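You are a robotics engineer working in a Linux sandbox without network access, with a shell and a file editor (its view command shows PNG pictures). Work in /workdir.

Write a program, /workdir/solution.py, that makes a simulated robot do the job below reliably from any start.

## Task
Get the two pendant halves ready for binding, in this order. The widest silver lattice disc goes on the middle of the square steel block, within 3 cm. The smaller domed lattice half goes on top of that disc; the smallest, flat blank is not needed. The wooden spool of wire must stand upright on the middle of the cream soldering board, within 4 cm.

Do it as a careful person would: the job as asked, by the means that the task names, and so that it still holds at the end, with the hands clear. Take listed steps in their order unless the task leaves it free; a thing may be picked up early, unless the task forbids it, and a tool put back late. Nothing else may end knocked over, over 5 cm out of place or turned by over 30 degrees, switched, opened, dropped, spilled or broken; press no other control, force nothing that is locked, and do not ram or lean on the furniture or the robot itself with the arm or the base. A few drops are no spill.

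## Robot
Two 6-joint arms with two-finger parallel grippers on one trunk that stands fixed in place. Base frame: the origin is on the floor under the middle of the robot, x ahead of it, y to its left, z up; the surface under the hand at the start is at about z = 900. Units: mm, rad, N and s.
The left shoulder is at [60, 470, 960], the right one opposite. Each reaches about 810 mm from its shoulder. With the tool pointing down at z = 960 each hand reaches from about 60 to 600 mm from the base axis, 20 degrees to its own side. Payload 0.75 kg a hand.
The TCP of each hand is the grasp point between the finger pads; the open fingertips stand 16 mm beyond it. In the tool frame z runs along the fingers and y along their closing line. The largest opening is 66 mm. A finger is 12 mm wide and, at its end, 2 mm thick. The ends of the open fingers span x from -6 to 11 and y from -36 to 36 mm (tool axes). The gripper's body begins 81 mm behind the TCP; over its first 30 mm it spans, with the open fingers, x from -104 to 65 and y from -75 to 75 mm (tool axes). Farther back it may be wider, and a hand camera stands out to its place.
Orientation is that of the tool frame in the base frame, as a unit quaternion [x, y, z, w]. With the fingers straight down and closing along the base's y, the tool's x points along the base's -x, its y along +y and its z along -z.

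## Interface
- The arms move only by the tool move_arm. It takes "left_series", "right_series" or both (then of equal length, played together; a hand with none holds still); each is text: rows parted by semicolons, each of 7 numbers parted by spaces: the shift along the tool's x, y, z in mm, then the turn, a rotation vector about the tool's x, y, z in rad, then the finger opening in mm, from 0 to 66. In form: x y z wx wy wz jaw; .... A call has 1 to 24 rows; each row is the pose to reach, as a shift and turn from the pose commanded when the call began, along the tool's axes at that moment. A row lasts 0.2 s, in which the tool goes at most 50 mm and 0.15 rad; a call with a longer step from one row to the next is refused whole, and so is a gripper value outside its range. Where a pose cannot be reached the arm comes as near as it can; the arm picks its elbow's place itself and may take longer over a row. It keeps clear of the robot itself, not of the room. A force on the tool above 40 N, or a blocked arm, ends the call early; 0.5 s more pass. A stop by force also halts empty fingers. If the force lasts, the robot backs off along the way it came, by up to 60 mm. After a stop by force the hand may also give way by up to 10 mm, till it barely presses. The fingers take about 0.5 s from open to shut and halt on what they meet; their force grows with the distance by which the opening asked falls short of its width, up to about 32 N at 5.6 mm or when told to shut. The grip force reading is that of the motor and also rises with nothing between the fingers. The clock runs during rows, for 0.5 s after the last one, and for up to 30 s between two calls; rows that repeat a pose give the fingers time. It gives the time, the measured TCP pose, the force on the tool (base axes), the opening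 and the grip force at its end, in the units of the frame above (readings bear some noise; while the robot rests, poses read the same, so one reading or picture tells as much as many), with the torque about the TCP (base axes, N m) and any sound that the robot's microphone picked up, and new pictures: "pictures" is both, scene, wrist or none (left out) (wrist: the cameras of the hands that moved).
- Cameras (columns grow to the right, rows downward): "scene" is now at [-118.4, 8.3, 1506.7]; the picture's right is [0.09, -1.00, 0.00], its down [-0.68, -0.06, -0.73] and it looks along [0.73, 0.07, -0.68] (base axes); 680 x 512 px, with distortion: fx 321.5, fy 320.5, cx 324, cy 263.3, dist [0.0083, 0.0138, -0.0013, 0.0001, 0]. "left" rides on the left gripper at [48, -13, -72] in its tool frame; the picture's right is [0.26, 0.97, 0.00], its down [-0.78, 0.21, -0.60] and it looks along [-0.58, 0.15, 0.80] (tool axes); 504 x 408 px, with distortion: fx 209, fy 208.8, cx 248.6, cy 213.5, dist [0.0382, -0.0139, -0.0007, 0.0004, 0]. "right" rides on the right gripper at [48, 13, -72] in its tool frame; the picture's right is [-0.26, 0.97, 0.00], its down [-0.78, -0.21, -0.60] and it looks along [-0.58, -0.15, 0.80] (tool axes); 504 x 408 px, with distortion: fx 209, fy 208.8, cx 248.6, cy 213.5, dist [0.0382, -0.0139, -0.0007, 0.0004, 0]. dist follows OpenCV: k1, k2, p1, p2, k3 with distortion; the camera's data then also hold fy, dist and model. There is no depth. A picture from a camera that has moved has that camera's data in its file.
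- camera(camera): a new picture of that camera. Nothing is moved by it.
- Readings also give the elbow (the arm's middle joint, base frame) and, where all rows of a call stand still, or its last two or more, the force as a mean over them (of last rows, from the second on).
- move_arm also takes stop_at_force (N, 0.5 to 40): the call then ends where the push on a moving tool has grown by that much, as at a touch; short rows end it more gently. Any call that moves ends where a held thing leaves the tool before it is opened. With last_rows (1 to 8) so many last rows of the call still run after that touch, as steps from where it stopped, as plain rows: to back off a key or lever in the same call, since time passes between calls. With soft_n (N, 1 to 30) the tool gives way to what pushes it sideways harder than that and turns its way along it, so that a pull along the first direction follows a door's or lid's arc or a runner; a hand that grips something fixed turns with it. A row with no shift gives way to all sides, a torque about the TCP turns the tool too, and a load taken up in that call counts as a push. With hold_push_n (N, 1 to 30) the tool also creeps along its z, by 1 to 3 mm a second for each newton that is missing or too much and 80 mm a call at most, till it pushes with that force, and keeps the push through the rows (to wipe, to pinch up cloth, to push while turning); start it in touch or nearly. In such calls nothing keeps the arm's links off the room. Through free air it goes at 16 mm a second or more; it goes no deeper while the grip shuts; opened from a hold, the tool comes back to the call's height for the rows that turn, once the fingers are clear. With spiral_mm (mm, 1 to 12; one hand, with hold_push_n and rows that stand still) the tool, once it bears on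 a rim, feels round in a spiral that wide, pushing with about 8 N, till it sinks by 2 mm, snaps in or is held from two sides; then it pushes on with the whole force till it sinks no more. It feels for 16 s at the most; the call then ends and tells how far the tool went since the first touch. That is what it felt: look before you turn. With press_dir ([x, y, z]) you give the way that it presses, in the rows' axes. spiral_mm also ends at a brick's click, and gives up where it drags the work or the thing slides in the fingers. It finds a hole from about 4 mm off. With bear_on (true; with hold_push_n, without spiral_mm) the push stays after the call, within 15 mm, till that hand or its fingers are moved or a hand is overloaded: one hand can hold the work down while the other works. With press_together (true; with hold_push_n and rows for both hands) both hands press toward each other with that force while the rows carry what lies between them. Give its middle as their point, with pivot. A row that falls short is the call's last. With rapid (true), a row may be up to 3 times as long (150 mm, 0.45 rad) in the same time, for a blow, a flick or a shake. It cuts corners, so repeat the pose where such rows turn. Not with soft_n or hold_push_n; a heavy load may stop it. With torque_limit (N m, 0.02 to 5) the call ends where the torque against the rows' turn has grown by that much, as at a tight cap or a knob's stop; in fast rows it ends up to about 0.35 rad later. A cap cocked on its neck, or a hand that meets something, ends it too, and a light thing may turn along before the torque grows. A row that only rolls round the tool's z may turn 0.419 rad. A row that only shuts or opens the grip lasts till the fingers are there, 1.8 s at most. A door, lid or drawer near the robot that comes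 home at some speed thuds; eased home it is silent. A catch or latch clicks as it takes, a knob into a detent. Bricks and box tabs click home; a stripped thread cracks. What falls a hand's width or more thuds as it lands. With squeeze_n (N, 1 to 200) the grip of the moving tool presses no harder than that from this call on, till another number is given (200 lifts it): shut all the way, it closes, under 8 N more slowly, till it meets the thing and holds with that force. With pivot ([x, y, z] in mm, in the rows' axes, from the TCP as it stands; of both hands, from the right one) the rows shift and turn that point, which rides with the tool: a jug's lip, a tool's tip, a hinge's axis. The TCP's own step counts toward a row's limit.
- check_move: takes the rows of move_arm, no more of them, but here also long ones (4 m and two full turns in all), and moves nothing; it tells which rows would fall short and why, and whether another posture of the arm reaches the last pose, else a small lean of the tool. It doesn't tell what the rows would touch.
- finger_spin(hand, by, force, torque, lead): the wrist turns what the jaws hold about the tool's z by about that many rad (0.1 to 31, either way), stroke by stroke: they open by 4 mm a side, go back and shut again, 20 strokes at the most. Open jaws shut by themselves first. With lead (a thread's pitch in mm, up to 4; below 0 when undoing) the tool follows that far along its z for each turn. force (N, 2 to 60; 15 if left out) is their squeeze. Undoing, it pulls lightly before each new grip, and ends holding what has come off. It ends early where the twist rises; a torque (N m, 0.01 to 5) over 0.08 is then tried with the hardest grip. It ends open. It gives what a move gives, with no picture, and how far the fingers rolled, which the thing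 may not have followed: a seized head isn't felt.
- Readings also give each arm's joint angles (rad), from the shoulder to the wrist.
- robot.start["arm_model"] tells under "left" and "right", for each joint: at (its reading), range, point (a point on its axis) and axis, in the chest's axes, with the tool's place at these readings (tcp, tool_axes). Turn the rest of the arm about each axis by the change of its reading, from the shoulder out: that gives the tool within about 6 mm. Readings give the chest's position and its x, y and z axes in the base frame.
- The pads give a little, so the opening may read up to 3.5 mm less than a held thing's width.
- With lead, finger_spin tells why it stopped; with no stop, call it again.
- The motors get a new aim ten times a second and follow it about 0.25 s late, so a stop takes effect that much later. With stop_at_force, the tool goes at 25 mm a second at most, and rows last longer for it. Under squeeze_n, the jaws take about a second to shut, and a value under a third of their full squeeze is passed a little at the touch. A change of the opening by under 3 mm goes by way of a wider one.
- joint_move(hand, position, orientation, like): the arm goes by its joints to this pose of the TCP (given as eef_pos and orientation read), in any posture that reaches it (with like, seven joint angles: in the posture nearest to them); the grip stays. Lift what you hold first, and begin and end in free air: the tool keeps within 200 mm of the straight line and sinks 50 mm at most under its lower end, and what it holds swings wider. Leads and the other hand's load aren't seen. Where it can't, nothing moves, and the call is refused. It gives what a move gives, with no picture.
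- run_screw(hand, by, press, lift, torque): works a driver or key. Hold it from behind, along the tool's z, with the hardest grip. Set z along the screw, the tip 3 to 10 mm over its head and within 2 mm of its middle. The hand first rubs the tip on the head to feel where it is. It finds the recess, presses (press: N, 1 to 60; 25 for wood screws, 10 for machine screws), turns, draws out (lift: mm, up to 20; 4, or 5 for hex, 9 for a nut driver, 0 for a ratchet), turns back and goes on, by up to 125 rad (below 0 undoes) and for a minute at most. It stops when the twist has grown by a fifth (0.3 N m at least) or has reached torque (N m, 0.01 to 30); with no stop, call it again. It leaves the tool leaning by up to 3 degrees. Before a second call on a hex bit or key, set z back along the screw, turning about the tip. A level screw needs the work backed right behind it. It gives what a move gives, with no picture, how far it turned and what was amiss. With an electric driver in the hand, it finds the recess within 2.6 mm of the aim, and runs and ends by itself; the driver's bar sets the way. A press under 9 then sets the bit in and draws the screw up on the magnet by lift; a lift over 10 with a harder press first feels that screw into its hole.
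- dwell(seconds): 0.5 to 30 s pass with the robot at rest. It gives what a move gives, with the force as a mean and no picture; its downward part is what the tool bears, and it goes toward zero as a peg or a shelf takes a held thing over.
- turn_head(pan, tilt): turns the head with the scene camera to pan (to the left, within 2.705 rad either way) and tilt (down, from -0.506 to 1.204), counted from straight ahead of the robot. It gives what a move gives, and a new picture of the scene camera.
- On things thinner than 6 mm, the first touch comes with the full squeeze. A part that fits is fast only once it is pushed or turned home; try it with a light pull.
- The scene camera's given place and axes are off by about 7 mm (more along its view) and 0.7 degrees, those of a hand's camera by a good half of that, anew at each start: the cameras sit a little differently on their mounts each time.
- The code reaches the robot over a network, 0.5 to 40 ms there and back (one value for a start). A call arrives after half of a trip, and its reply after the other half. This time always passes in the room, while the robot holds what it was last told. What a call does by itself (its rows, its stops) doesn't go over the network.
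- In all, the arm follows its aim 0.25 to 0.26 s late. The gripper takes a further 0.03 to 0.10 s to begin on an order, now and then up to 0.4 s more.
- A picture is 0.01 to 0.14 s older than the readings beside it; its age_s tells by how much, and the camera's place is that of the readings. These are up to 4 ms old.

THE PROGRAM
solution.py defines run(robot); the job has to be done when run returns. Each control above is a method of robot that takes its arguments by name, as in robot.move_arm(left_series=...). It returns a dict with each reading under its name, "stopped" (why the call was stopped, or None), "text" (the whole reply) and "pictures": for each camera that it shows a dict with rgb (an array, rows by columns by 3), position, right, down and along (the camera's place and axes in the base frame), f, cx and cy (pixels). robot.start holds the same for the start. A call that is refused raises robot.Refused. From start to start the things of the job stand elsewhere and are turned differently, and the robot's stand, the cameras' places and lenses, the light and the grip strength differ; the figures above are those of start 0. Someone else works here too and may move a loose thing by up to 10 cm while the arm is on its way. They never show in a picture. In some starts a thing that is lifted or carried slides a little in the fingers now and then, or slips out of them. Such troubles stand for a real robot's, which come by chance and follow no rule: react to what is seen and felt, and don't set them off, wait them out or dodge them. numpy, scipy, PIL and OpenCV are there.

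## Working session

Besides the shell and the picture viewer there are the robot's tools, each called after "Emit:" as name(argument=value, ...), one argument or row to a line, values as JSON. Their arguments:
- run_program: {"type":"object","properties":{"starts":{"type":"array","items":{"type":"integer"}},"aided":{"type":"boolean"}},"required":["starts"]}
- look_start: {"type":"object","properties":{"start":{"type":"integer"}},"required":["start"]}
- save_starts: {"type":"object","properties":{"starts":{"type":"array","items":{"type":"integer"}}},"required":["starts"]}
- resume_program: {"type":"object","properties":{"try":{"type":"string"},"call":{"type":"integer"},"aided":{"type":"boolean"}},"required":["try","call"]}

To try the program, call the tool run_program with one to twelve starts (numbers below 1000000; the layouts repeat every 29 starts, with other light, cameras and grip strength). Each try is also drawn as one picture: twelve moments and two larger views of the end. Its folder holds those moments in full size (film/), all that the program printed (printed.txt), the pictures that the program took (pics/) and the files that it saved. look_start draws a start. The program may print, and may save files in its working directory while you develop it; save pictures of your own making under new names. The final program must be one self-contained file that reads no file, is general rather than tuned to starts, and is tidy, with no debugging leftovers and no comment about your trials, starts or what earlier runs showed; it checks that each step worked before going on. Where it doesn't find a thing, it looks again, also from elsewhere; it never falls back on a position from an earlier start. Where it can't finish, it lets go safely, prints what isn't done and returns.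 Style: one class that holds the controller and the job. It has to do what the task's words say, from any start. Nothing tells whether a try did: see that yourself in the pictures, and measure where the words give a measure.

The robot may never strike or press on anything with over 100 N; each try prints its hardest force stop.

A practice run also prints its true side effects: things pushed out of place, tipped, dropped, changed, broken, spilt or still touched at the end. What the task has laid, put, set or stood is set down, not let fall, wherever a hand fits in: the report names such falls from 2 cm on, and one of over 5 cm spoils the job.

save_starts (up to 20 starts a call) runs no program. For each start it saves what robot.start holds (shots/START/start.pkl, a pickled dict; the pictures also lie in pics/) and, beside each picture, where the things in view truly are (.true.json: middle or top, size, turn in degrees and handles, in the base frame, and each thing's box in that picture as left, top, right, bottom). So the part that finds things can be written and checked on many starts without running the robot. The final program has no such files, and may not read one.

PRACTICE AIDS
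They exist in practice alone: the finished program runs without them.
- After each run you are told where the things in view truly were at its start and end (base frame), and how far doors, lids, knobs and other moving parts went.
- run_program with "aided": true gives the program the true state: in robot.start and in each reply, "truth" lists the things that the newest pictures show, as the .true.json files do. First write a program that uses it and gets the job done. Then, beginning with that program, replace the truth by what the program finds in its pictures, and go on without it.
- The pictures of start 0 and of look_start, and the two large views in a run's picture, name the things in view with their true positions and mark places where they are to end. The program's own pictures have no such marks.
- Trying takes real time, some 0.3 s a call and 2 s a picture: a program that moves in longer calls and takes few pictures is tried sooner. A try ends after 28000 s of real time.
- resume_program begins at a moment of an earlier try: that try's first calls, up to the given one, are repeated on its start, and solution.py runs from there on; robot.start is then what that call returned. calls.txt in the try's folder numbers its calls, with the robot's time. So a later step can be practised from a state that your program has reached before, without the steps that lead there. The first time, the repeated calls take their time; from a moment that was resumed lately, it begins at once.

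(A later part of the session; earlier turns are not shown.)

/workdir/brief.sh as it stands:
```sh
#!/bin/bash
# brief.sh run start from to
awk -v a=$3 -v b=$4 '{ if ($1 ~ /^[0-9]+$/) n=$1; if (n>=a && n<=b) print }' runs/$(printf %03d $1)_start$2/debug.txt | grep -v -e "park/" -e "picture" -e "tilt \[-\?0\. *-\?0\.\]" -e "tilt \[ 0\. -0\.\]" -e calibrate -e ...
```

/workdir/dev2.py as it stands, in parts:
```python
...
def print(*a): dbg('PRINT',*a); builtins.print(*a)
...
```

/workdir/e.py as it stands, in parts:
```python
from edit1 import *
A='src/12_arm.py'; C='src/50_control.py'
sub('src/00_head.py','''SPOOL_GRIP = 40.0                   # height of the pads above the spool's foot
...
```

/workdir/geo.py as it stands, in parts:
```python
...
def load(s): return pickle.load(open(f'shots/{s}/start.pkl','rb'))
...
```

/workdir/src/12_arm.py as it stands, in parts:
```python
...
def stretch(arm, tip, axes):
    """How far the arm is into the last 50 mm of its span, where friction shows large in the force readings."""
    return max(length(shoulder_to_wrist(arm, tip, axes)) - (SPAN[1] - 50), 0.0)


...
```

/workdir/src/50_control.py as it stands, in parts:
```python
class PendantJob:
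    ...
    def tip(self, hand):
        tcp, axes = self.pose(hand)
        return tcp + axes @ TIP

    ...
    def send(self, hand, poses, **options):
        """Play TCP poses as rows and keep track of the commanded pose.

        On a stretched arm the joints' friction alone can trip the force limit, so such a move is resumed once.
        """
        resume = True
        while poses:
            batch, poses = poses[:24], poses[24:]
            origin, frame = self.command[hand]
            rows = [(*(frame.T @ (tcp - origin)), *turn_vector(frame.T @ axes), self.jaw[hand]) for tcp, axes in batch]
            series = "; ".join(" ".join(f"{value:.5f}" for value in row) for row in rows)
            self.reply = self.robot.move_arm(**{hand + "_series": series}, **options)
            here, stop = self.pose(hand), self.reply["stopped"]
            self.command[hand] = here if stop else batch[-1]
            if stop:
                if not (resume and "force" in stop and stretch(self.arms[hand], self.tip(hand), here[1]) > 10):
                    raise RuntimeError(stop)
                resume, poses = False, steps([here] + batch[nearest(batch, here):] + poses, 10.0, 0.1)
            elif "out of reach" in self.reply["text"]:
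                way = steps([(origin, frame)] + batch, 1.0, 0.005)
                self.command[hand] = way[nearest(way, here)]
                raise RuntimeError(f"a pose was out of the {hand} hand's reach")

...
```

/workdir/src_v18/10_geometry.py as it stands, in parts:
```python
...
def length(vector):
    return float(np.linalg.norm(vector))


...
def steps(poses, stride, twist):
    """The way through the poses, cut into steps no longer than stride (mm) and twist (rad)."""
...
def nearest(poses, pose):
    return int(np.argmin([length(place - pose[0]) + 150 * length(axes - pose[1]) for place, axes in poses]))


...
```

```bash
cd /workdir && bash brief.sh 27 159 0 60 170
```

```text
 * read_scene S[746 58 900]+-1 Y[696 -136 900]--1 Y[686 -230 900]--1 Y[734 60 900]--1 L[564 -324 900]+4 L[582 155 920]+4 L[612 175 920]-3.5
 * plan_grip spool left cost - lean 1.15 head -0.54 -2.12
 7 sight_spool/look_down_on l [559 184. 1047. ] F [-16, 9, -7] 65.9
 8 sight_spool/look_down_on l [652 113 1015] F [-23, 14, -5] 65.9
 * find_spool [744 58 898] tilt [3 -1. ] seen 0.69 score 2.03
 * plan_grip spool left cost - lean 1.15 head -0.54 -2.12
 10 examine_spool l [709 79 998] F [-26, 16, -2] 65.9
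 * find_spool [733 59 900. ] tilt [1 -1] seen 0.61 score 2.03
 12 spool/reach l [711 68 941. ] F [7, -4, 5] 65.9
 13 spool/reach l [711 68 940] F [-17, 11, -4] 65.9
 14 spool/reach l [712 67 945] F [6, -5, -6] 65.9
 15 spool/reach l [735. 56 922] F [-29, 18, -0] 65.9
 16 spool/reach l [734 56 930] F [-25, 17, -1] 65.9
 17 spool/reach l [734 56 933] F [-19, 12, 0] 65.9
PRINT Trouble: stopped in row 4 (left hand): the force on the tool passed its limit at 40 N (the readings are from after the stop); the commanded pose is now the measured
 * read_scene S[746 58 900]+-1 Y[696 -138 900]--1 Y[688 -228 900]--1 Y[736 58 900]--1 L[564 -324 900]+4 L[584 155 920]+4 L[554 135 920]-4.3
 * plan_grip spool left cost - lean 1.15 head -0.54 -2.12
 22 sight_spool/look_down_on l [557 186. 1051] F [-17, 9, -6] 65.9
 23 sight_spool/look_down_on l [650 114 1020] F [-23, 14, -6] 65.9
 * find_spool [743. 58 898] tilt [3 -1] seen 0.75 score 2.00
 * plan_grip spool left cost - lean 1.15 head -0.54 -2.13
 25 examine_spool l [706 80 1010] F [-25, 16, -3] 65.9
 * find_spool [733. 59 901. ] tilt [2 -1] seen 0.58 score 2.00
 27 spool/reach l [710. 67 948] F [-15, 11, 2] 65.9
 28 spool/reach l [734 56 932] F [-30, 20, 0] 65.9
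 29 grasp/set_jaw l [735 57 933] F [1, -1, 4] 31.0
 T binding w [746, 66, 927] 0
 30 carry/reach l [733 58 967] F [23, -15, -2] 31.0
 T binding w [743, 67, 960] 1
 31 carry/reach l [732 58 959] F [-26, 17, -1] 31.0
 T binding w [742, 67, 952] 0
 32 sight_goal/carry l [727 59 958] F [-31, 19, -3] 31.0
 T binding w [737, 68, 952] 1
 33 sight_goal/carry l [722 56 963] F [-31, 19, -2] 31.0
 T binding w [732, 65, 957] 1
PRINT Trouble: stopped in row 6 (left hand): the force on the tool passed its limit at 40 N (the readings are from after the stop); the commanded pose is now the measured
 34 recover/set_jaw l [722 56 963] F [-29, 17, -2] 31.0
 35 carry/reach l [723. 55 953] F [5, -2, 6] 31.0
 T binding w [734, 65, 947] 2
 36 put_back/carry l [730 56 971] F [25, -16, -3] 31.0
 T binding w [740, 65, 964] 1
 37 carry/reach l [731 57 970] F [5, -4, 5] 31.0
 38 carry/reach l [731 57 960] F [-21, 14, -0] 31.0
 T binding w [741, 66, 952] 0
 39 put_back/sink l [733. 56 954] F [-28, 20, -1] 31.0
 T binding w [742, 65, 947] 0
 40 put_back/sink l [733 56 951] F [-27, 18, -0] 31.0
 T binding w [743, 65, 944] 0
 41 put_back/sink l [734 55 948] F [-13, 9, 1] 31.0
 T binding w [744, 64, 941] 0
 42 put_back/sink l [734. 55 939] F [14, -9, 3] 31.0
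 T binding w [743, 64, 932] 1
 43 put_back/sink l [734 55 938] F [3, -3, 3] 31.0
 44 put_back/sink l [733 55 932] F [16, -10, 2] 31.0
 T binding w [743, 64, 925] 1
 45 put_back/sink l [733 55 932] F [7, -5, 2] 31.0
 46 put_back/sink l [734. 55 932] F [13, -9, 3] 31.0
 47 put_back/sink l [734. 55 932] F [4, -4, 3] 31.0
 48 put_back/sink l [734 55 932] F [10, -7, 5] 31.0
 49 put_back/sink l [734 55 932] F [-2, 2, -0] 31.0
 50 put_back/release/set_jaw l [733 55 931] F [-14, 8, -1] 65.9
 51 release/reach l [728 57 939] F [-28, 18, -2] 65.9
 52 release/reach l [727 59 946] F [-30, 19, -2] 65.9
PRINT Trouble: stopped in row 6 (left hand): the force on the tool passed its limit at 40 N (the readings are from after the stop); the commanded pose is now the measured
 * read_scene S[750 62 900]+-1 Y[696 -136 900]--1 Y[688 -228 900]--1 Y[736 62 900]--1 Y[736 62 900]--2 Y[810 56 900]--1 Y[736 62 900]--2 Y[178 -492 900]--1 L[564 -324 900
 * plan_grip spool left cost - lean 1.15 head -0.53 -2.12
 57 sight_spool/look_down_on l [561 186 1046] F [-17, 9, -7] 65.9
 58 sight_spool/look_down_on l [655 116 1017] F [-23, 14, -6] 65.9
 * find_spool [745 60 898] tilt [1 -4. ] seen 0.73 score 1.94
 * plan_grip spool left cost - lean 1.15 head -0.54 -2.13
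 60 examine_spool l [710. 80 1005] F [-12, 9, 1] 65.9
```

```bash
cd /workdir && cat > t49.py <<'EOF'
import pickle, numpy as np, sys
np.set_printoptions(precision=3,suppress=True,linewidth=200)
L=pickle.load(open('runs/027_start159/log.pkl','rb'))
for i in (16,17,28,29,30,31,32,33,34,51,52,53):
    tag,k,r=L[i]
    kw=k['kw']; s=kw.get('left_series','')
    rows=np.array([[float(x) for x in row.split()] for row in s.split(';')]) if s else None
    print(i,tag,'t',r['time'],'stop',(r['stopped'] or '')[:30],np.array(r['left_joint angles'])[[0,1,3,5]],r['left_force'], len(rows))
    if i in(32,33):
        print(rows[:8,:6]); print(r['text'][:600])
EOF
python3 t49.py; grep -l "passed its limit" runs/0{14,17,19,20,25}_*/calls.txt runs/0{14,17,19,20,25}_*/printed.txt 2>/dev/null
```

```text
16 move_arm:surround_spool/reach/follow t 167.5 stop stopped in row 1 (left hand):  [0.56  1.133 0.459 0.405] [-25.6, 17.5, -1.2] 1
17 move_arm:surround_spool/reach/follow t 168.9 stop stopped in row 4 (left hand):  [0.56  1.115 0.499 0.367] [-19.0, 12.7, 0.0] 4
28 move_arm:surround_spool/reach/follow t 194.9 stop  [0.559 1.117 0.494 0.374] [-30.6, 20.2, 0.9] 5
29 move_arm:grasp/set_jaw t 197.2 stop  [0.557 1.126 0.473 0.384] [1.1, -1.1, 4.8] 3
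30 move_arm:carry/reach/follow t 198.9 stop  [0.557 1.07  0.485 0.41 ] [23.3, -15.8, -2.7] 3
31 move_arm:carry/reach/follow t 199.8 stop  [0.557 1.079 0.483 0.419] [-26.7, 17.2, -1.0] 2
32 move_arm:sight_goal/carry/follow t 200.9 stop stopped in row 3 (left hand):  [0.55  1.026 0.588 0.36 ] [-31.7, 19.1, -3.3] 24
[[-28.777  -1.086 -18.06    0.027  -0.053   0.01 ]
 [-25.853  -4.662 -23.606   0.056  -0.053   0.024]
 [-28.605  -6.643 -29.508   0.073  -0.041   0.031]
 [-33.964  -8.224 -35.511   0.089  -0.041   0.039]
 [-33.575 -11.104 -40.956   0.114  -0.054   0.052]
 [-30.607 -14.656 -46.281   0.143  -0.054   0.067]
 [-27.624 -18.249 -51.563   0.173  -0.054   0.081]
 [-28.825 -23.389 -60.053   0.212  -0.045   0.096]]
time: 200.9
left_eef_pos: [716.3, 65.6, 972.5]
left_orientation: [0.25, 0.796, -0.138, 0.534]
left_force: [-31.7, 19.1, -3.3]
left_torque: [-0.17, -0.21, -0.01]
left_finger_gap: 31.0
left_grip_force: 18.2
left_joint angles: [0.55, 1.026, 0.0, 0.588, 0.017, 0.36, -0.072]
left_elbow: [305.0, 320.1, 1063.9]
right_eef_pos: [218.4, -727.6, 1133.6]
right_orientation: [0.482, 0.876, 0.008, -0.01]
right_force: [0.4, -1.7, 0.8]
right_torque: [0.11, 0.07, -0.02]
right_finger_gap: 65.9
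right_grip_force: 0.1
right_joint angles: [-1.023, -0.147, 0.0, 1.489, 0.005, 1.824, -0.016]
right_elbow: [67.9, -483.1,
33 move_arm:sight_goal/carry/follow t 202.6 stop stopped in row 6 (left hand):  [0.55  1.004 0.618 0.356] [-31.2, 19.0, -2.2] 24
[[ -9.214   0.738  -3.484  -0.001  -0.014  -0.001]
 [-18.429   1.475  -6.967  -0.001  -0.028  -0.001]
 [-27.643   2.213 -10.451  -0.002  -0.042  -0.002]
 [-24.822  -1.554 -15.925   0.027  -0.042   0.012]
 [-27.663  -3.668 -21.738   0.045  -0.03    0.02 ]
 [-33.106  -5.353 -27.636   0.06   -0.03    0.027]
 [-32.812  -8.391 -33.      0.086  -0.043   0.04 ]
 [-29.945 -12.128 -38.254   0.115  -0.043   0.055]]
time: 202.6
left_eef_pos: [711.3, 62.7, 976.8]
left_orientation: [0.264, 0.792, -0.144, 0.532]
left_force: [-31.2, 19.0, -2.2]
left_torque: [-0.11, -0.16, 0.06]
left_finger_gap: 31.0
left_grip_force: 17.8
left_joint angles: [0.55, 1.004, 0.0, 0.618, 0.101, 0.356, -0.169]
left_elbow: [303.1, 320.9, 1070.9]
right_eef_pos: [218.4, -727.6, 1133.6]
right_orientation: [0.482, 0.876, 0.008, -0.01]
right_force: [0.6, -1.4, 0.5]
right_torque: [0.09, 0.04, 0.01]
right_finger_gap: 65.9
right_grip_force: 0.0
right_joint angles: [-1.023, -0.147, 0.0, 1.489, 0.005, 1.824, -0.016]
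right_elbow: [67.9, -483.1,
34 move_arm:recover/set_jaw t 203.7 stop  [0.55  1.005 0.618 0.356] [-29.2, 17.8, -2.0] 3
51 move_arm:release/reach/follow t 219.4 stop stopped in row 3 (left hand):  [0.562 1.059 0.583 0.347] [-28.7, 18.5, -2.7] 6
52 move_arm:release/reach/follow t 221.1 stop stopped in row 6 (left hand):  [0.56  1.038 0.606 0.337] [-30.1, 19.3, -2.8] 9
53 move_arm:survey/park/follow t 222.6 stop  [0.56  0.956 0.511 0.49 ] [4.9, -3.8, -6.2] 5
runs/014_start110/printed.txt
runs/017_start123/printed.txt
```

```bash
cd /workdir && cat edit1.py && python3 - <<'EOF'
p='src/50_control.py'; s=open(p).read()
s=s.replace('''        On a stretched arm the joints' friction alone can trip the force limit, so such a move is resumed once.
        """
        resume = True
''','''        On a stretched arm the joints' friction alone can trip the force limit. Such a move is resumed while it
        gains ground.
        """
        stops = []
''')
s=s.replace('''                if not (resume and "force" in stop and stretch(self.arms[hand], self.tip(hand), here[1]) > 10):
                    raise RuntimeError(stop)
                resume, poses = False, steps([here] + batch[nearest(batch, here):] + poses, 10.0, 0.1)
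''','''                gaining = len(stops) < 5 and all(length(here[0] - earlier) > 3 for earlier in stops)
                if not (gaining and "force" in stop and stretch(self.arms[hand], self.tip(hand), here[1]) > 10):
                    raise RuntimeError(stop)
                stops.append(here[0])
                poses = steps([here] + batch[nearest(batch, here):] + poses, 10.0, 0.1)
''')
open(p,'w').write(s)
EOF
bash build.sh dev2.py hook_res.py | tail -3
```

```text
import re
def sub(path,old,new,cnt=1):
    s=open(path).read(); assert s.count(old)>=1,(path,old[:60]); assert cnt==0 or s.count(old)==cnt,(path,old[:60],s.count(old)); open(path,'w').write(s.replace(old,new))
def func(path,name,new):
    """replace def name (top-level or method) by new text"""
    s=open(path).read(); m=re.search(r'^( *)def %s\(.*?(?=^\1(?:def |# ---)|^\S|\Z)'%name if False else r'^( *)def %s\('%name,s,re.M); ind=m[1]
    lines=s[m.start():].split('\n'); n=1
    while n<len(lines) and (lines[n]=='' or lines[n].startswith(ind+' ')): n+=1
    while lines[n-1]=='': n-=1
    open(path,'w').write(s[:m.start()]+new.strip('\n')+'\n'+'\n'.join(lines[n:]))
unused ['NAMES', 'hook'] long []
missing attrs [] unused methods []
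```

Emit:
resume_program(
  try="025_start159",
  call=93,
  aided=true,
)

```text
start 159: the program ran to its end; ended at 256 s after 78 calls; force stops 2, the hardest at 40 N; side effects: none; picture: runs/028_start159/film.png
truly, at the start (base frame, mm): part-formed pendant half middle [377.0, 261.0, 902.0], turned 94.0 degrees; steel bench block top [564.0, 154.0, 920.0], turned 52.0 degrees; finished pendant half middle [329.0, 98.0, 904.0], turned 117.0 degrees; binding wire spool middle [653.0, 47.0, 925.0], turned -167.0 degrees; soldering board top [364.0, -38.0, 914.0], turned -6.0 degrees; soldering board middle [364.0, -38.0, 907.0], turned -4.0 degrees; steel bench block middle [564.0, 154.0, 910.0], turned 58.0 degrees; silver ring middle [543.0, -198.0, 906.0], turned -90.0 degrees; silver ring middle [535.0, -222.0, 906.0], turned -90.0 degrees; parts dish middle [555.0, -215.0, 909.0], turned -90.0 degrees; silver ring middle [567.0, -198.0, 906.0], turned -90.0 degrees; silver ring middle [555.0, -236.0, 906.0], turned -90.0 degrees; silver ring middle [575.0, -222.0, 906.0], turned -90.0 degrees; medium doming die middle [560.0, 420.0, 926.0], turned -90.0 degrees; hand file middle [630.0, -210.0, 911.0], turned -86.0 degrees; pendant blank middle [565.0, -325.0, 901.0], turned -90.0 degrees
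truly, at the end (base frame, mm): part-formed pendant half middle [567.0, 151.0, 922.0], turned 96.0 degrees; steel bench block top [564.0, 154.0, 920.0], turned 52.0 degrees; finished pendant half middle [568.0, 152.0, 926.0], turned 137.0 degrees; binding wire spool middle [364.0, -31.0, 939.0], turned 108.0 degrees; soldering board top [364.0, -38.0, 914.0], turned -6.0 degrees; nail brush middle [512.0, -650.0, 917.0], turned -90.0 degrees; smaller ball punch middle [560.0, 720.0, 952.0], turned -90.0 degrees; small ball punch middle [560.0, 668.0, 953.0], turned -90.0 degrees; slim ball punch middle [560.0, 772.0, 951.0], turned -90.0 degrees; medium ball punch middle [560.0, 616.0, 955.0], turned -90.0 degrees; smallest ball punch middle [560.0, 824.0, 950.0], turned -90.0 degrees; punch rack middle [560.0, 720.0, 920.0], turned -90.0 degrees; gas knob middle [560.0, -445.0, 1056.0], turned to 0.0 degrees (shut 0.0, open 90.0)
truly, parts that move: chain-nose pliers handle turns from 0 (shut) to 28 (open) degrees: 0 at the start, 0 to 0 on the way, 0 at the end; gas knob turns from 0 (shut) to 90 (open) degrees: 0 at the start, 0 to 0 on the way, 0 at the end; spark button slides from 0 (shut) to 5 (open) mm: -0 at the start, -0 to -0 on the way, -0 at the end
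Trouble: the spool does not show on the middle of the board.
The spool is 7 mm from the middle of the board.
The job is done.
```

```bash
cd /workdir && bash brief.sh 28 159 14 80 150 | grep -v sink
```

```text
 14 spool/reach l [713 68 949] F [13, -11, -4] 65.9
 15 spool/reach l [734 57 922] F [-29, 19, -0] 65.9
 16 spool/reach l [734 56 927] F [29, -17, -3] 65.9
 17 grasp/set_jaw l [735 56 931] F [-13, 9, -1] 60.1
 18 grasp/set_jaw l [734 56 941] F [-16, 11, -0] 37.8
 T binding w [739, 67, 925] 0
 19 grasp/set_jaw l [735 56. 941] F [25, -17, -1] 31.0
 20 carry/reach l [734 56 948] F [-4, 3, -8] 31.0
 T binding w [739, 68, 932] 1
 21 sight_goal/carry l [565 46 976] F [21, -12, -3] 31.0
 T binding w [576, 56, 967] 2
 22 sight_goal/carry l [396 34 968] F [-19, 11, -0] 31.0
 T binding w [406, 36, 961] 3
 * find_slab [371 -16 902] tilt [-0 -0] seen 0.32 score 0.18
 24 carry/reach l [395 35 971] F [6, -4, -6] 31.0
 T binding w [406, 37, 965] 4
 25 sight_goal/carry l [411 54 973. ] F [-19, 9, -2] 31.0
 T binding w [421, 56, 966] 4
 26 carry/reach l [410 55 968] F [10, -5, 3] 31.0
 T binding w [420, 57, 962] 3
 * find_slab [348 -59 893] tilt [3 -2] seen 0.77 score 0.25
 28 hover/reach l [348 -60. 946] F [-17, 17, 0] 31.0
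 T binding w [359, -58, 939] 0
 29 hover/reach l [348 -61 950] F [-17, 16, -0] 31.0
 T binding w [358, -60, 943] 1
 39 set_down/release/set_jaw l [351. -62 931] F [4, -3, 5] 65.9
 40 release/reach l [371 -25 961] F [18, -16, -3] 65.9
 41 confirm/look_down_on l [398 23 1015] F [-21, 17, -8] 65.9
 * find_slab [366 -30 900] tilt [1 -2] seen 0.67 score 0.47
 * find_spool [361 -56 900] tilt [-0 -1. ] seen 0.95 score 2.22
PRINT Trouble: the spool does not show on the middle of the board.
 * read_scene S[363 -62 914]+-2 Y[698 -136 900]--1 Y[688 -228 900]--1 Y[355 -52 914]--1 Y[355 -52 914]--2 L[564 -324 900]+4 L[582 155 920]+4 L[616 167
 * plan_grip spool right cost - lean 0.60 head 0.93 0.95
 46 sight_spool/look_down_on r [354 -69 1019] F [-13, -18, -10] 65.9
 * find_spool [356 -58 915] tilt [1 1] seen 0.96 score 2.27
 * plan_grip spool right cost - lean 0.60 head 0.95 0.97
 48 examine_spool r [338 -78 970. ] F [9, 13, -1] 65.9
 * find_spool [360. -64 915] tilt [1 0] seen 0.86 score 2.35
 50 spool/reach r [347 -80 971] F [-9, -11, -2] 65.9
 51 spool/reach r [363 -63 941] F [-8, -12, -0] 65.9
 52 grasp/set_jaw r [365 -61 942] F [-8, -13, 0] 31.3
 53 carry/reach r [363 -63 972] F [0, -0, -9] 31.3
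 T binding w [360, -66, 969] 1
 54 sight_goal/carry r [319 -99 973] F [11, 13, 1] 31.3
 T binding w [316, -102, 970] 1
 * find_slab [364 -32 914] tilt [-0 0] seen 0.73 score 0.45
 56 hover/reach r [362 -32. 970] F [-10, -14, -4] 31.3
 T binding w [359, -34, 967] 1
 57 hover/reach r [365 -29 972] F [-11, -14, -5] 31.3
 T binding w [362, -31, 969] 1
 T binding w [364, -30, 963] 1
 T binding w [363, -31, 959] 1
 T binding w [363, -32, 955] 1
 T binding w [362, -32, 951] 1
 T binding w [362, -33, 947] 1
 T binding w [363, -32, 943] 1
 T binding w [363, -32, 939] 1
 72 set_down/release/set_jaw r [367 -31 941. ] F [-1, -3, 1] 65.9
 73 release/reach r [349 -53 992. ] F [8, 14, -0] 65.9
 74 confirm/look_down_on r [353. -45 1019] F [-12, -19, -9] 65.9
 * find_slab [359 -35 914] tilt [1 1] seen 0.79 score 0.53
 * find_spool [359 -28 915] tilt [0 1] seen 0.91 score 2.31
PRINT The spool is 7 mm from the middle of the board.
 * read_scene S[369 -27 914]+-1 Y[698 -138 900]--1 Y[355 -21 914]--1 Y[686 -228 900]--1 Y[355 -36 914]--2 Y[355 -21 914]--2 Y[377 -9 914]--1 Y[352 -35
PRINT The job is done.
```

```bash
cd /workdir && rm -rf src_v19 && cp -r src src_v19 && bash build.sh dev2.py | tail -3 && cat src/15_fingers.py src/18_outline.py src/20_rim.py src/22_slab.py src/24_spool.py src/30_scene.py
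```

```text
unused ['NAMES'] long []
missing attrs [] unused methods []


# -------------------------------------------------------------- fingertips

def find_fingertip(view, outline):
    """Pixel of a finger's near corner, and the contrast of its outline; view and outline are in the tool frame."""
    corners = project(view, outline)
    inside = corners.mean(0)
    bright = blur(np.log(view.rgb.max(-1) + 25), 0.7)
    shifts = level_grid([0, 0], 30, 0.5, 0)[..., :2]
    edges = []
    for a, b in zip(corners[:-1], corners[1:]):
        normal = np.array([b[1] - a[1], a[0] - b[0]]) / length(b - a)
        normal *= 1.2 * np.sign(normal @ (a - inside))
        jumps = [pick_pixels(bright, shifts + point + normal) - pick_pixels(bright, shifts + point - normal)
                 for point in np.linspace(a, b, 14)[1:-1]]
        edges.append(np.sqrt(np.maximum(jumps, 0)).mean(0))
    score = np.mean(edges, 0) + np.min(edges, 0)
    i, j = np.unravel_index(score.argmax(), score.shape)
    return corners[1] + shifts[i, j], float(np.min(edges, 0)[i, j])


def calibrate_mount(view, gap):
    """Camera pose in the tool frame that puts the fingertips where the picture shows them, or None."""
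    outlines = [(FINGER_OUTLINE + [0, gap / 2, 0]) * [1, side, 1] for side in (-1, 1)]
    pixels, contrasts = zip(*(find_fingertip(view, outline) for outline in outlines))
    corners = [outline[1] for outline in outlines]
    sight = (TIP - view.eye) / length(TIP - view.eye)

    def moved(change):
        return SimpleNamespace(eye=view.eye + change[:3], axes=turn(sight * change[3]) @ view.axes,
                               lens=view.lens, dist=view.dist, contrast=min(contrasts))

    change = least_squares(lambda trial: (project(moved(trial), corners) - pixels).ravel(), np.zeros(4)).x
    if min(contrasts) < 0.3 or length(change[:3]) > 16 or abs(change[3]) > 0.04:
        return None
    return moved(change)


# ---------------------------------------------------------------- outlines

def make_search(view, centre, half, step, margin):
    """A level grid of places, and a probe that averages an image over points around each of them."""
    places = level_grid(centre, half, step, centre[2])
    rows, columns = places.shape[:2]
    margin = step * np.ceil(margin / step + 1)
    levels = {}

    def probe(image, points):
        total = np.zeros((rows, columns), np.float32)
        for x, y, z in points:
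            key = id(image), round(z)
            if key not in levels:
                levels[key] = sample(view, image, level_grid(centre, np.add(half, margin), step, centre[2] + key[1]))
            i, j = round((margin + x) / step), round((margin + y) / step)
            total += levels[key][i:i + rows, j:j + columns]
        return total / len(points)

    return places, probe


def peaks(score, places, count=1, apart=30.0):
    """The best (score, place) pairs, some way apart."""
    score, found = score.copy(), []
    for _ in range(count):
        index = np.unravel_index(score.argmax(), score.shape)
        found.append((float(score[index]), places[index]))
        score[np.linalg.norm(places - places[index], axis=-1) < apart] = -np.inf
    return found


def fit_outline(view, image, shape, pose, spreads, reaches, order, clear):
    """Shift, tilt and turn a shape (points and tangents) onto the steps (order 1) or ridges (order 2) near it.

    The pose is x, y, z, two tilts and the yaw; spreads tell how far each may be from the one given.
    """
    points, tangents = shape
    first = pose = np.array(pose, float)

    def pixels_at(trial, model=points):
        return project(view, trial[:3] + model @ (turn([trial[3], trial[4], 0]) @ turn(UP * trial[5])).T)

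    for reach in reaches:
        pixels = pixels_at(pose)
        along = pixels_at(pose, points + tangents) - pixels
        normals = np.c_[-along[:, 1], along[:, 0]] / (np.linalg.norm(along, axis=1)[:, None] + 1e-9)
        inside = np.all((pixels > reach + 2) & (pixels < np.array(image.shape[1::-1]) - reach - 3), axis=1)
        offsets = np.arange(-reach - 4, reach + 4.01, 0.2)
        profile = pick_pixels(image, pixels[:, None] + normals[:, None] * offsets[None, :, None])
        edge = -ndimage.gaussian_filter(profile, (0.6, 5.0), order=(0, order), mode="nearest")[:, 20:-20]
        found = pixels + normals * offsets[20:-20][edge.argmax(1)][:, None]
        weight = np.clip(edge.max(1) * 5 ** order / clear, 0, 1) * inside

        def misses(trial):
            return np.clip(((pixels_at(trial) - found) * normals).sum(1), -99, 99)

        pose = least_squares(lambda trial: np.r_[misses(trial) * weight, (trial - first) / spreads], pose,
                             loss=forgiving(len(points), reach / 5), x_scale=[1, 1, 1, 0.03, 0.03, 0.03],
                             max_nfev=15).x
    seen = float(np.mean((np.abs(misses(pose)) < 0.3 * reaches[-1]) & (weight > 0.5)))
    return SimpleNamespace(centre=pose[:3], tilt=pose[3:5], yaw=pose[5], seen=seen)


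def forgiving(count, scale):
    """A loss that lets the first count residuals be outliers and keeps the others quadratic."""
    def loss(squares):
        softness = np.where(np.arange(len(squares)) < count, scale ** 2, 1e6)
        ratio = 1 + squares / softness
        return np.array([softness * np.log(ratio), 1 / ratio, np.zeros(len(squares))])
    return loss


def ring(radius, z=0.0, count=96):
    return radius * circle(count) + z * UP, np.cross(UP, circle(count)) / 10


# ---------------------------------------------------------- lattice pieces

def wire_images(view, guess, half):
    """For each ground, the likelier first, two images in which silver wire stands out: to search in and to fit to."""
    ground = float(np.percentile(greyness(sample(view, view.rgb, level_grid(guess, max(half, 25), 3, guess[2]))), 30))
    grey = blur(view.rgb.mean(-1), 0.5)
    contrast = np.abs(grey - cv2.medianBlur(grey.astype(np.uint8), 11))
    images = {"bench": (np.minimum(greyness(blur(view.rgb, 0.6)), 1.0),
                        view.rgb[..., 1:].mean(-1) - (ground if ground < 0.75 else 0.45) * view.rgb[..., 0]),
              "slab": (np.minimum(contrast / 25, 1.0), np.minimum(contrast, 40))}
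    return dict(sorted(images.items(), reverse=ground >= 0.75))


def find_rim(view, guess, half, tilts, tilt_spread=0.1, rise=14.0, but=(), upturned=False):
    """Centre and tilt of the lattice rim that shows best near the guess, and the share of it that is seen."""
    images = wire_images(view, guess, half)
    places, probe = make_search(view, guess, half, 1.0, 28)
    barred = sum(np.linalg.norm((places - place)[..., :2], axis=-1) < 15 for place in but)
    sight = at_height(guess - view.eye, 0)
    hidden = (circle(96) @ sight > 0.2 * length(sight)) & upturned
    fits = []
    for tilt, (ground, (coarse, fine)) in product(tilts, images.items()):
        rim, best = circle(96)[~hidden][::2] @ turn([*tilt, 0]).T, []
        for z in np.arange(-rise, rise + 1, 2.0):
            on, outside, inside = (probe(coarse, (RIM_RADIUS + offset) * rim + z * UP) for offset in (0, 3, -3))
            best += peaks(on - 0.85 * outside - 0.15 * inside - barred, places + z * UP)
        centre = max(best, key=lambda peak: peak[0])[1]
        fit = fit_outline(view, fine, [part[~hidden] for part in ring(RIM_RADIUS)], [*centre, *tilt, 0],
                          [50, 50, 50, tilt_spread, tilt_spread, 1e-3], (4, 3, 2, 2), 2, 2.0)
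        if ground == "bench":
            fit.seen *= np.mean(sample(view, grey_image(view), (fit.centre + (RIM_RADIUS + 3) * rim)[None]) < 0.2)
        fits.append(fit)
        if fit.seen > (0.85 if upturned else 0.7):
            break
    return SimpleNamespace(**vars(max(fits, key=lambda fit: fit.seen)), view=view, images=images)


def bowl_depth(steep, slant):
    """Depth of a lattice below its rim at which two views of it agree best, and how well they do."""
    flat = level_grid([0, 0], 20, 0.4, 0)
    share = (flat ** 2).sum(-1) / RIM_RADIUS ** 2
    tilt = turn([*slant.tilt, 0])
    found = []
    for ground, depth in product(steep.images, np.arange(-14, 10.1, 0.25)):
        surface = (flat - UP * (depth * (1 - share))[..., None]) @ tilt.T
        patterns = []
        for rim in (steep, slant):
            patch = sample(rim.view, rim.images[ground][1], rim.centre + surface)
            detail = blur(patch, 1.2) - blur(patch, 6)
            patterns.append((detail / np.sqrt(blur(detail ** 2, 10) + 1))[share < 0.6])
        found.append((np.nan_to_num(np.corrcoef(*patterns)[0, 1]), depth))
    return max(found)[::-1]


# --------------------------------------------------------- block and board

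def grey_image(view):
    """About 0.4 on grey or cream, -0.4 on the red bench and 0 where it is too dark to tell."""
    rgb = blur(view.rgb, 0.6)
    return np.clip(np.log(greyness(rgb) / 0.68), -0.5, 0.4) * np.clip((rgb.max(-1) - 15) / 30, 0, 1)


def slab_shape(name, yaw, eye, count):
    """The outline of a slab from an eye's place relative to it. The block's sides mirror the bench."""
    side, height = SLABS[name]
    points, tangents = [], []
    for outward in circle(4):
        faces_eye = (turn(UP * yaw) @ outward) @ eye > side / 2
        drop = height if name == "board" and faces_eye else 0.0
        along = np.cross(UP, outward)
        points += [side * (outward / 2 + share * along) - drop * UP for share in np.linspace(-0.44, 0.44, count)]
        tangents += [along] * count
    return np.array(points), np.array(tangents)


def find_slab(view, name, guess, half, near):
    """The middle of a slab's top and its yaw. Only a near view tells its height too."""
    image = grey_image(view)
    if near and name == "board":    # it may overhang the grey floor, from which only its brightness tells it
        green = blur(view.rgb[..., 1], 0.6) + 15
        bench = np.median(green[image <= np.percentile(image, 10)])
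        image = (image + np.clip(np.log(green / (1.4 * bench)), -0.4, 0.5)) / 2
    places, probe = make_search(view, guess, half, 2.5, SLABS[name][0] * 0.75 + 8)
    best = (-np.inf, guess, 0.0)
    for yaw in np.arange(0, np.pi / 2, np.pi / 30):
        points, tangents = (part @ turn(UP * yaw).T for part in slab_shape(name, yaw, view.eye - guess, 8))
        outward = np.cross(tangents, UP) * np.resize([4.0, 8.0], len(points))[:, None]
        for rise in (-12, -8, -4, 0, 4, 8, 12) if near else (-25, 0, 25):
            score = probe(image, points - outward + rise * UP) - probe(image, points + outward + rise * UP)
            index = np.unravel_index(score.argmax(), score.shape)
            if score[index] > best[0]:
                best = (score[index], places[index] + rise * UP, yaw)
    score, centre, yaw = best
    spreads, reaches = ([20, 20, 8, 0.02, 0.02, 1], (12, 8, 5, 5)) if near else ([50, 50, 50, 1e-3, 1e-3, 1], (4, 3))
    slab = fit_outline(view, image, slab_shape(name, yaw, view.eye - centre, 24), [*centre, 0, 0, yaw],
                       spreads, reaches, 1, 0.07)
    if not near:
        slab.centre = along_sight(view, slab.centre, guess[2])
    slab.side, slab.score = SLABS[name][0], score
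    return slab


# ------------------------------------------------------------------- spool

def log_colours(view):
    """Redness, yellowness and brightness, as logarithms so that a colour cast only offsets them."""
    red, green, blue = np.moveaxis(np.log(blur(view.rgb, 0.6) + 12), -1, 0)
    return red - green, green - blue, (red + green) / 2


def spool_colours(view):
    """The log colours, in which overexposed pixels, whose hue is lost, pass for wood."""
    redness, yellowness, brightness = log_colours(view)
    lost = np.clip((blur(view.rgb[..., :2].min(-1), 0.6) - 205) / 30, 0, 1)
    return redness + lost * (WOOD_HUE.real - redness), yellowness + lost * (WOOD_HUE.imag - yellowness), brightness


def standing_marks(toward):
    """Points, from the foot, at which a standing spool shows a wooden round with a hole, over grey wire."""
    top, across = SPOOL_HEIGHT * UP, np.cross(UP, toward)
    wire = np.array([12 * toward + side * across + z * UP for side in (-8, 0, 8) for z in (14, 24, 34)])
    return SimpleNamespace(wood=top + 10 * circle(12), around=top + 26 * circle(24), dark=top[None], wire=wire,
                           across=across, axis=UP, middle=top / 2)


def lying_marks(axis):
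    """Points, from the ground under its middle, at which a lying spool shows two lit rims with wire between."""
    middle, across, rim = SPOOL_RADIUS * UP, np.cross(UP, axis), (SPOOL_HEIGHT - FLANGE) / 2
    arc = np.array([np.sin(angle) * across + np.cos(angle) * UP for angle in np.linspace(-0.55, 0.55, 6)])
    wood = middle + np.vstack([shift * axis + SPOOL_RADIUS * arc for shift in (-rim, rim)])
    wire = middle + np.vstack([shift * axis + (SPOOL_RADIUS - 3) * arc for shift in (-10, 0, 10)])
    around = middle + np.vstack([np.linspace(-rim * axis, rim * axis, 12) + side * across for side in (-27, 27)])
    return SimpleNamespace(wood=wood, around=around, dark=wire, wire=wire, across=across, axis=axis, middle=middle)


def search_spool(view, guess, half, lying, count=1):
    """The best (score, foot, marks) for the spool; clear ones score over 1.5."""
    redness, yellowness, brightness = spool_colours(view)
    glint = blur(np.abs(brightness - blur(brightness, 5 * view.lens[0, 0] / length(view.eye - guess))), 1.0)
    places, probe = make_search(view, guess, half, 2.0, 50)
    toward = at_height(view.eye - guess, 0) / length((view.eye - guess)[:2])
    shapes = [lying_marks(axis) for axis in circle(36)[:18]] if lying else [standing_marks(toward)]

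    def hue(points):
        return probe(redness, points) + 1j * probe(yellowness, points)

    found = []
    for marks in shapes:
        wood, around, dark, wire = marks.wood, marks.around, marks.dark, marks.wire
        quarters = np.array([hue(part) for part in np.split(wood, 4)])
        face, body = quarters.mean(0), hue(wire)
        unlike = np.sort([np.abs(hue(part) - face) for part in np.split(around, 8)], 0)
        beside = np.minimum(*(probe(glint, wire + side * 34 * marks.across) for side in (-1, 1)))
        signs = [2.2 - np.abs(quarters - WOOD_HUE).max(0) / 0.13,
                 unlike[1:4].mean(0) / 0.1,
                 (face - body).imag / 0.07,
                 2.5 - np.abs(body) / 0.2,
                 (probe(glint, wire) - beside) / 0.09,
                 (probe(brightness, wood) - probe(brightness, dark)) / 0.15]
        score = np.min(signs, 0) + 0.25 * np.minimum(signs, 2.0).mean(0)
        found += [(*peak, marks) for peak in peaks(score, places, count)]
    best = []
    for option in sorted(found, key=lambda option: -option[0]):
        if all(length(option[1] - other[1]) > 30 for other in best):
            best.append(option)
    return best[:count]


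def fit_spool(view, score, foot, marks, lying):
    """The spool's foot, from its flanges' outlines in a near view, and the axis to the end that faces the eye."""
    redness, yellowness, brightness = spool_colours(view)
    face = [sample(view, image, (foot + marks.wood)[None]).mean() for image in (redness, yellowness)]
    wood = -np.minimum(np.hypot(redness - face[0], 2 * np.minimum(yellowness - face[1], 0)), 0.4)
    sight = view.eye - foot - marks.middle
    axis = marks.axis * np.sign(marks.axis @ sight)
    frame = np.array([marks.across, np.cross(axis, marks.across), axis])
    rim, tangents = (part @ frame for part in ring(SPOOL_RADIUS, 0, 64))
    near, end = rim @ sight > 0, axis * SPOOL_HEIGHT / 2
    shape = (marks.middle + np.vstack([rim + end - np.outer(near, FLANGE * axis), rim[near] - end]),
             np.vstack([tangents, tangents[near]]))
    spool = fit_outline(view, wood, shape, [*foot, 0, 0, 0], [20, 20, 20, 0.02, 0.02, 0.2 if lying else 1e-3],
                        (8, 6, 4, 3), 1, 0.02)
    frame = frame @ turn(UP * spool.yaw).T
    end = sample(view, brightness, spool.centre + marks.middle + level_grid([0, 0], 9, 1.0, SPOOL_HEIGHT / 2) @ frame)
    spool.score, spool.axis, spool.lying = score, frame[2], lying
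    spool.hole = end.all() and np.median(end) - blur(end, 1.2)[5:-5, 5:-5].min() > 0.45
    return spool


def find_spool(view, guess, half, lying=False):
    """The best of the spools fitted at several heights, and whether it shows well enough to be real."""
    fits = [fit_spool(view, *search_spool(view, guess + rise * UP, half, lying)[0], lying)
            for rise in (-16, -8, 0, 8, 16)]
    for spool in fits:
        spool.real = spool.score > 1.1 and spool.seen > 0.45 - 0.05 * lying and abs(spool.centre[2] - guess[2]) < 22
    return max(fits, key=credit)


def credit(spool):
    return spool.real, spool.seen


# --------------------------------------------------------------- the scene

def covered(view, things):
    """The pixels in which these things show."""
    mask = np.zeros(view.rgb.shape[:2], np.uint8)
    for x, y, radius, top in (post for thing in things for post in thing.posts):
        corners = np.vstack([ring(radius + 4, z, 12)[0] for z in (BENCH, top)]) + [x, y, 0]
        cv2.fillConvexPoly(mask, cv2.convexHull(project(view, corners).round().astype(np.int32)), 1)
    return mask > 0


def sectors(probe, image, radius):
    return np.sort([probe(image, part) for part in np.split(radius * circle(24), 8)], 0)


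def lattices_on_bench(view, known):
    """The (score, foot) of small grey rounds that lie free on the bench; clear ones score over 1."""
    grey = grey_image(view)
    grey[known] = np.median(sample(view, grey, level_grid(MIDDLE, EXTENT, 10.0, BENCH)))
    places, probe = make_search(view, MIDDLE + 3 * UP, EXTENT, 2.0, 40)
    around = sectors(probe, grey, 27)[4:].mean(0) / 2 + sectors(probe, grey, 39)[4:].mean(0) / 2
    return peaks((sectors(probe, grey, 13)[:4].mean(0) - around) / 0.3, places - 3 * UP, 6)


def lattices_on_slab(view, slab, known):
    """The (score, foot) of small patterned rounds on a slab's plain top; clear ones score over 1."""
    places = level_grid(slab.centre, 0.75 * slab.side, 2.0, slab.centre[2])
    top = ((inset(slab, places) > 9) & (sample(view, np.float32(known), places) == 0)).astype(np.float32)
    brightness = sample(view, log_colours(view)[2], places)
    pattern = np.abs(brightness - blur(brightness * top, 2.5) / (blur(top, 2.5) + 1e-6))
    round_patch = np.float32(np.linalg.norm(level_grid([0, 0], 20, 2.0, 0), axis=-1) <= 20)
    score = cv2.filter2D(np.minimum(pattern, 0.12) * top, -1, round_patch / round_patch.sum()) / 0.035
    return peaks(score, places, 2, 36.0)


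def other_things(scene, wanted):
    """Posts as tall as the picture allows, wherever it shows something that is not bench, known or wanted.

    Only slender shapes can be tall, and those get a wide berth.
    """
    view, known = scene.view, scene.known | covered(scene.view, [wanted])
    redness = blur(log_colours(view)[0], 0.8)
    thing = ((ndimage.grey_closing(blur(redness, 2), 51) - redness > 0.22) & ~known).astype(np.uint8)
    thing = ndimage.grey_opening(thing, 3)
    slender = thing & ~ndimage.maximum_filter(ndimage.minimum_filter(thing, 25), 55)
    feet = level_grid(MIDDLE, np.add(EXTENT, (0, 200)), 10.0, BENCH)
    layers = [sample(view, thing if z < LOW else slender, feet + z * UP) for z in range(5, 180, 10)]
    heights = 10.0 * np.cumprod(layers, 0).sum(0)
    return np.dstack([feet[..., :2], np.where(heights > 2 * LOW, BERTH, 5.0), BENCH + heights])[heights > 0]


def shine(view, foot):
    """How brightly a lattice piece mirrors the lamp: the shallow disc does so least and the flat blank most."""
    patch = sample(view, view.rgb, level_grid(foot, 11, 2.0, foot[2] + 3))
    return float(np.log(patch.mean() + 1) + 4 * np.log(greyness(patch)).mean())


def spool_candidate(foot, lying, axis, rank):
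    """Hand tools look much like a lying spool, so that is never clear from afar."""
    height = 2 * SPOOL_RADIUS if lying else SPOOL_HEIGHT
    posts = np.vstack([round_post(foot + end * lying * axis, SPOOL_RADIUS, height) for end in (-12, 12)])
    return SimpleNamespace(kind=None, foot=foot, lying=lying, axis=axis, posts=posts, rank=rank,
                           clear=rank < -1.5 and not lying)


def changed_places(before, view):
    """The places on the bench that differ most between two pictures from the same viewpoint."""
    change = sum(np.abs(blur(new - old, 1.0)) for new, old in zip(log_colours(view), log_colours(before)))
    places = level_grid(MIDDLE, EXTENT, 2.0, BENCH)
    score = blur(np.minimum(sample(view, change, places + SPOOL_RADIUS * UP), 0.6), 6.0)
    return [place for _, place in peaks(score, places, 5, 40.0)]


def spools_in_scene(view, slabs, changes):
    """What may be the spool. At the places that changed while it was handled, faint matches count too."""
    searches = [(lying, MIDDLE, EXTENT, 3, 0.0) for lying in (False, True)]
    searches += [(True, place, 24, 1, 1.0) for place in changes]
    spools = []
    for lying, middle, half, count, bonus in searches:
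        for score, foot, marks in search_spool(view, middle, half, lying, count):
            for slab in slabs:
                raised = along_sight(view, foot + 2 * marks.middle, slab.centre[2] + 2 * marks.middle[2])
                if inset(slab, raised) > 0:
                    foot = raised - 2 * marks.middle
            if score > 1.0 - 0.7 * bonus:
                spools.append(spool_candidate(foot, lying, marks.axis, -score - bonus))
    return spools


def read_scene(view, changes):
    """What the head's camera shows: the slabs, and what may be the spool or a lattice piece."""
    slabs = {name: find_slab(view, name, MIDDLE + height * UP, EXTENT, False) for name, (_, height) in SLABS.items()}
    for slab in slabs.values():
        slab.posts = slab_posts(slab)
    spools = spools_in_scene(view, slabs.values(), changes)
    behind_spool = covered(view, [spool for spool in spools if spool.clear])
    known = behind_spool | covered(view, slabs.values())
    found = lattices_on_bench(view, known)
    for slab in slabs.values():
        found += lattices_on_slab(view, slab, behind_spool)
    lattices = [SimpleNamespace(kind=None, foot=foot, lying=False, clear=score > 1,
                                rank=shine(view, foot) + max(length(foot[:2]) - 650, 0) / 150,
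                                posts=round_post(foot, RIM_RADIUS + 1, HEIGHTS["dome"]))
                for score, foot in found if score > 0.6]
    known |= covered(view, [lattice for lattice in lattices if lattice.clear])
    return SimpleNamespace(view=view, slabs=slabs, spools=spools, lattices=lattices, known=known)
```

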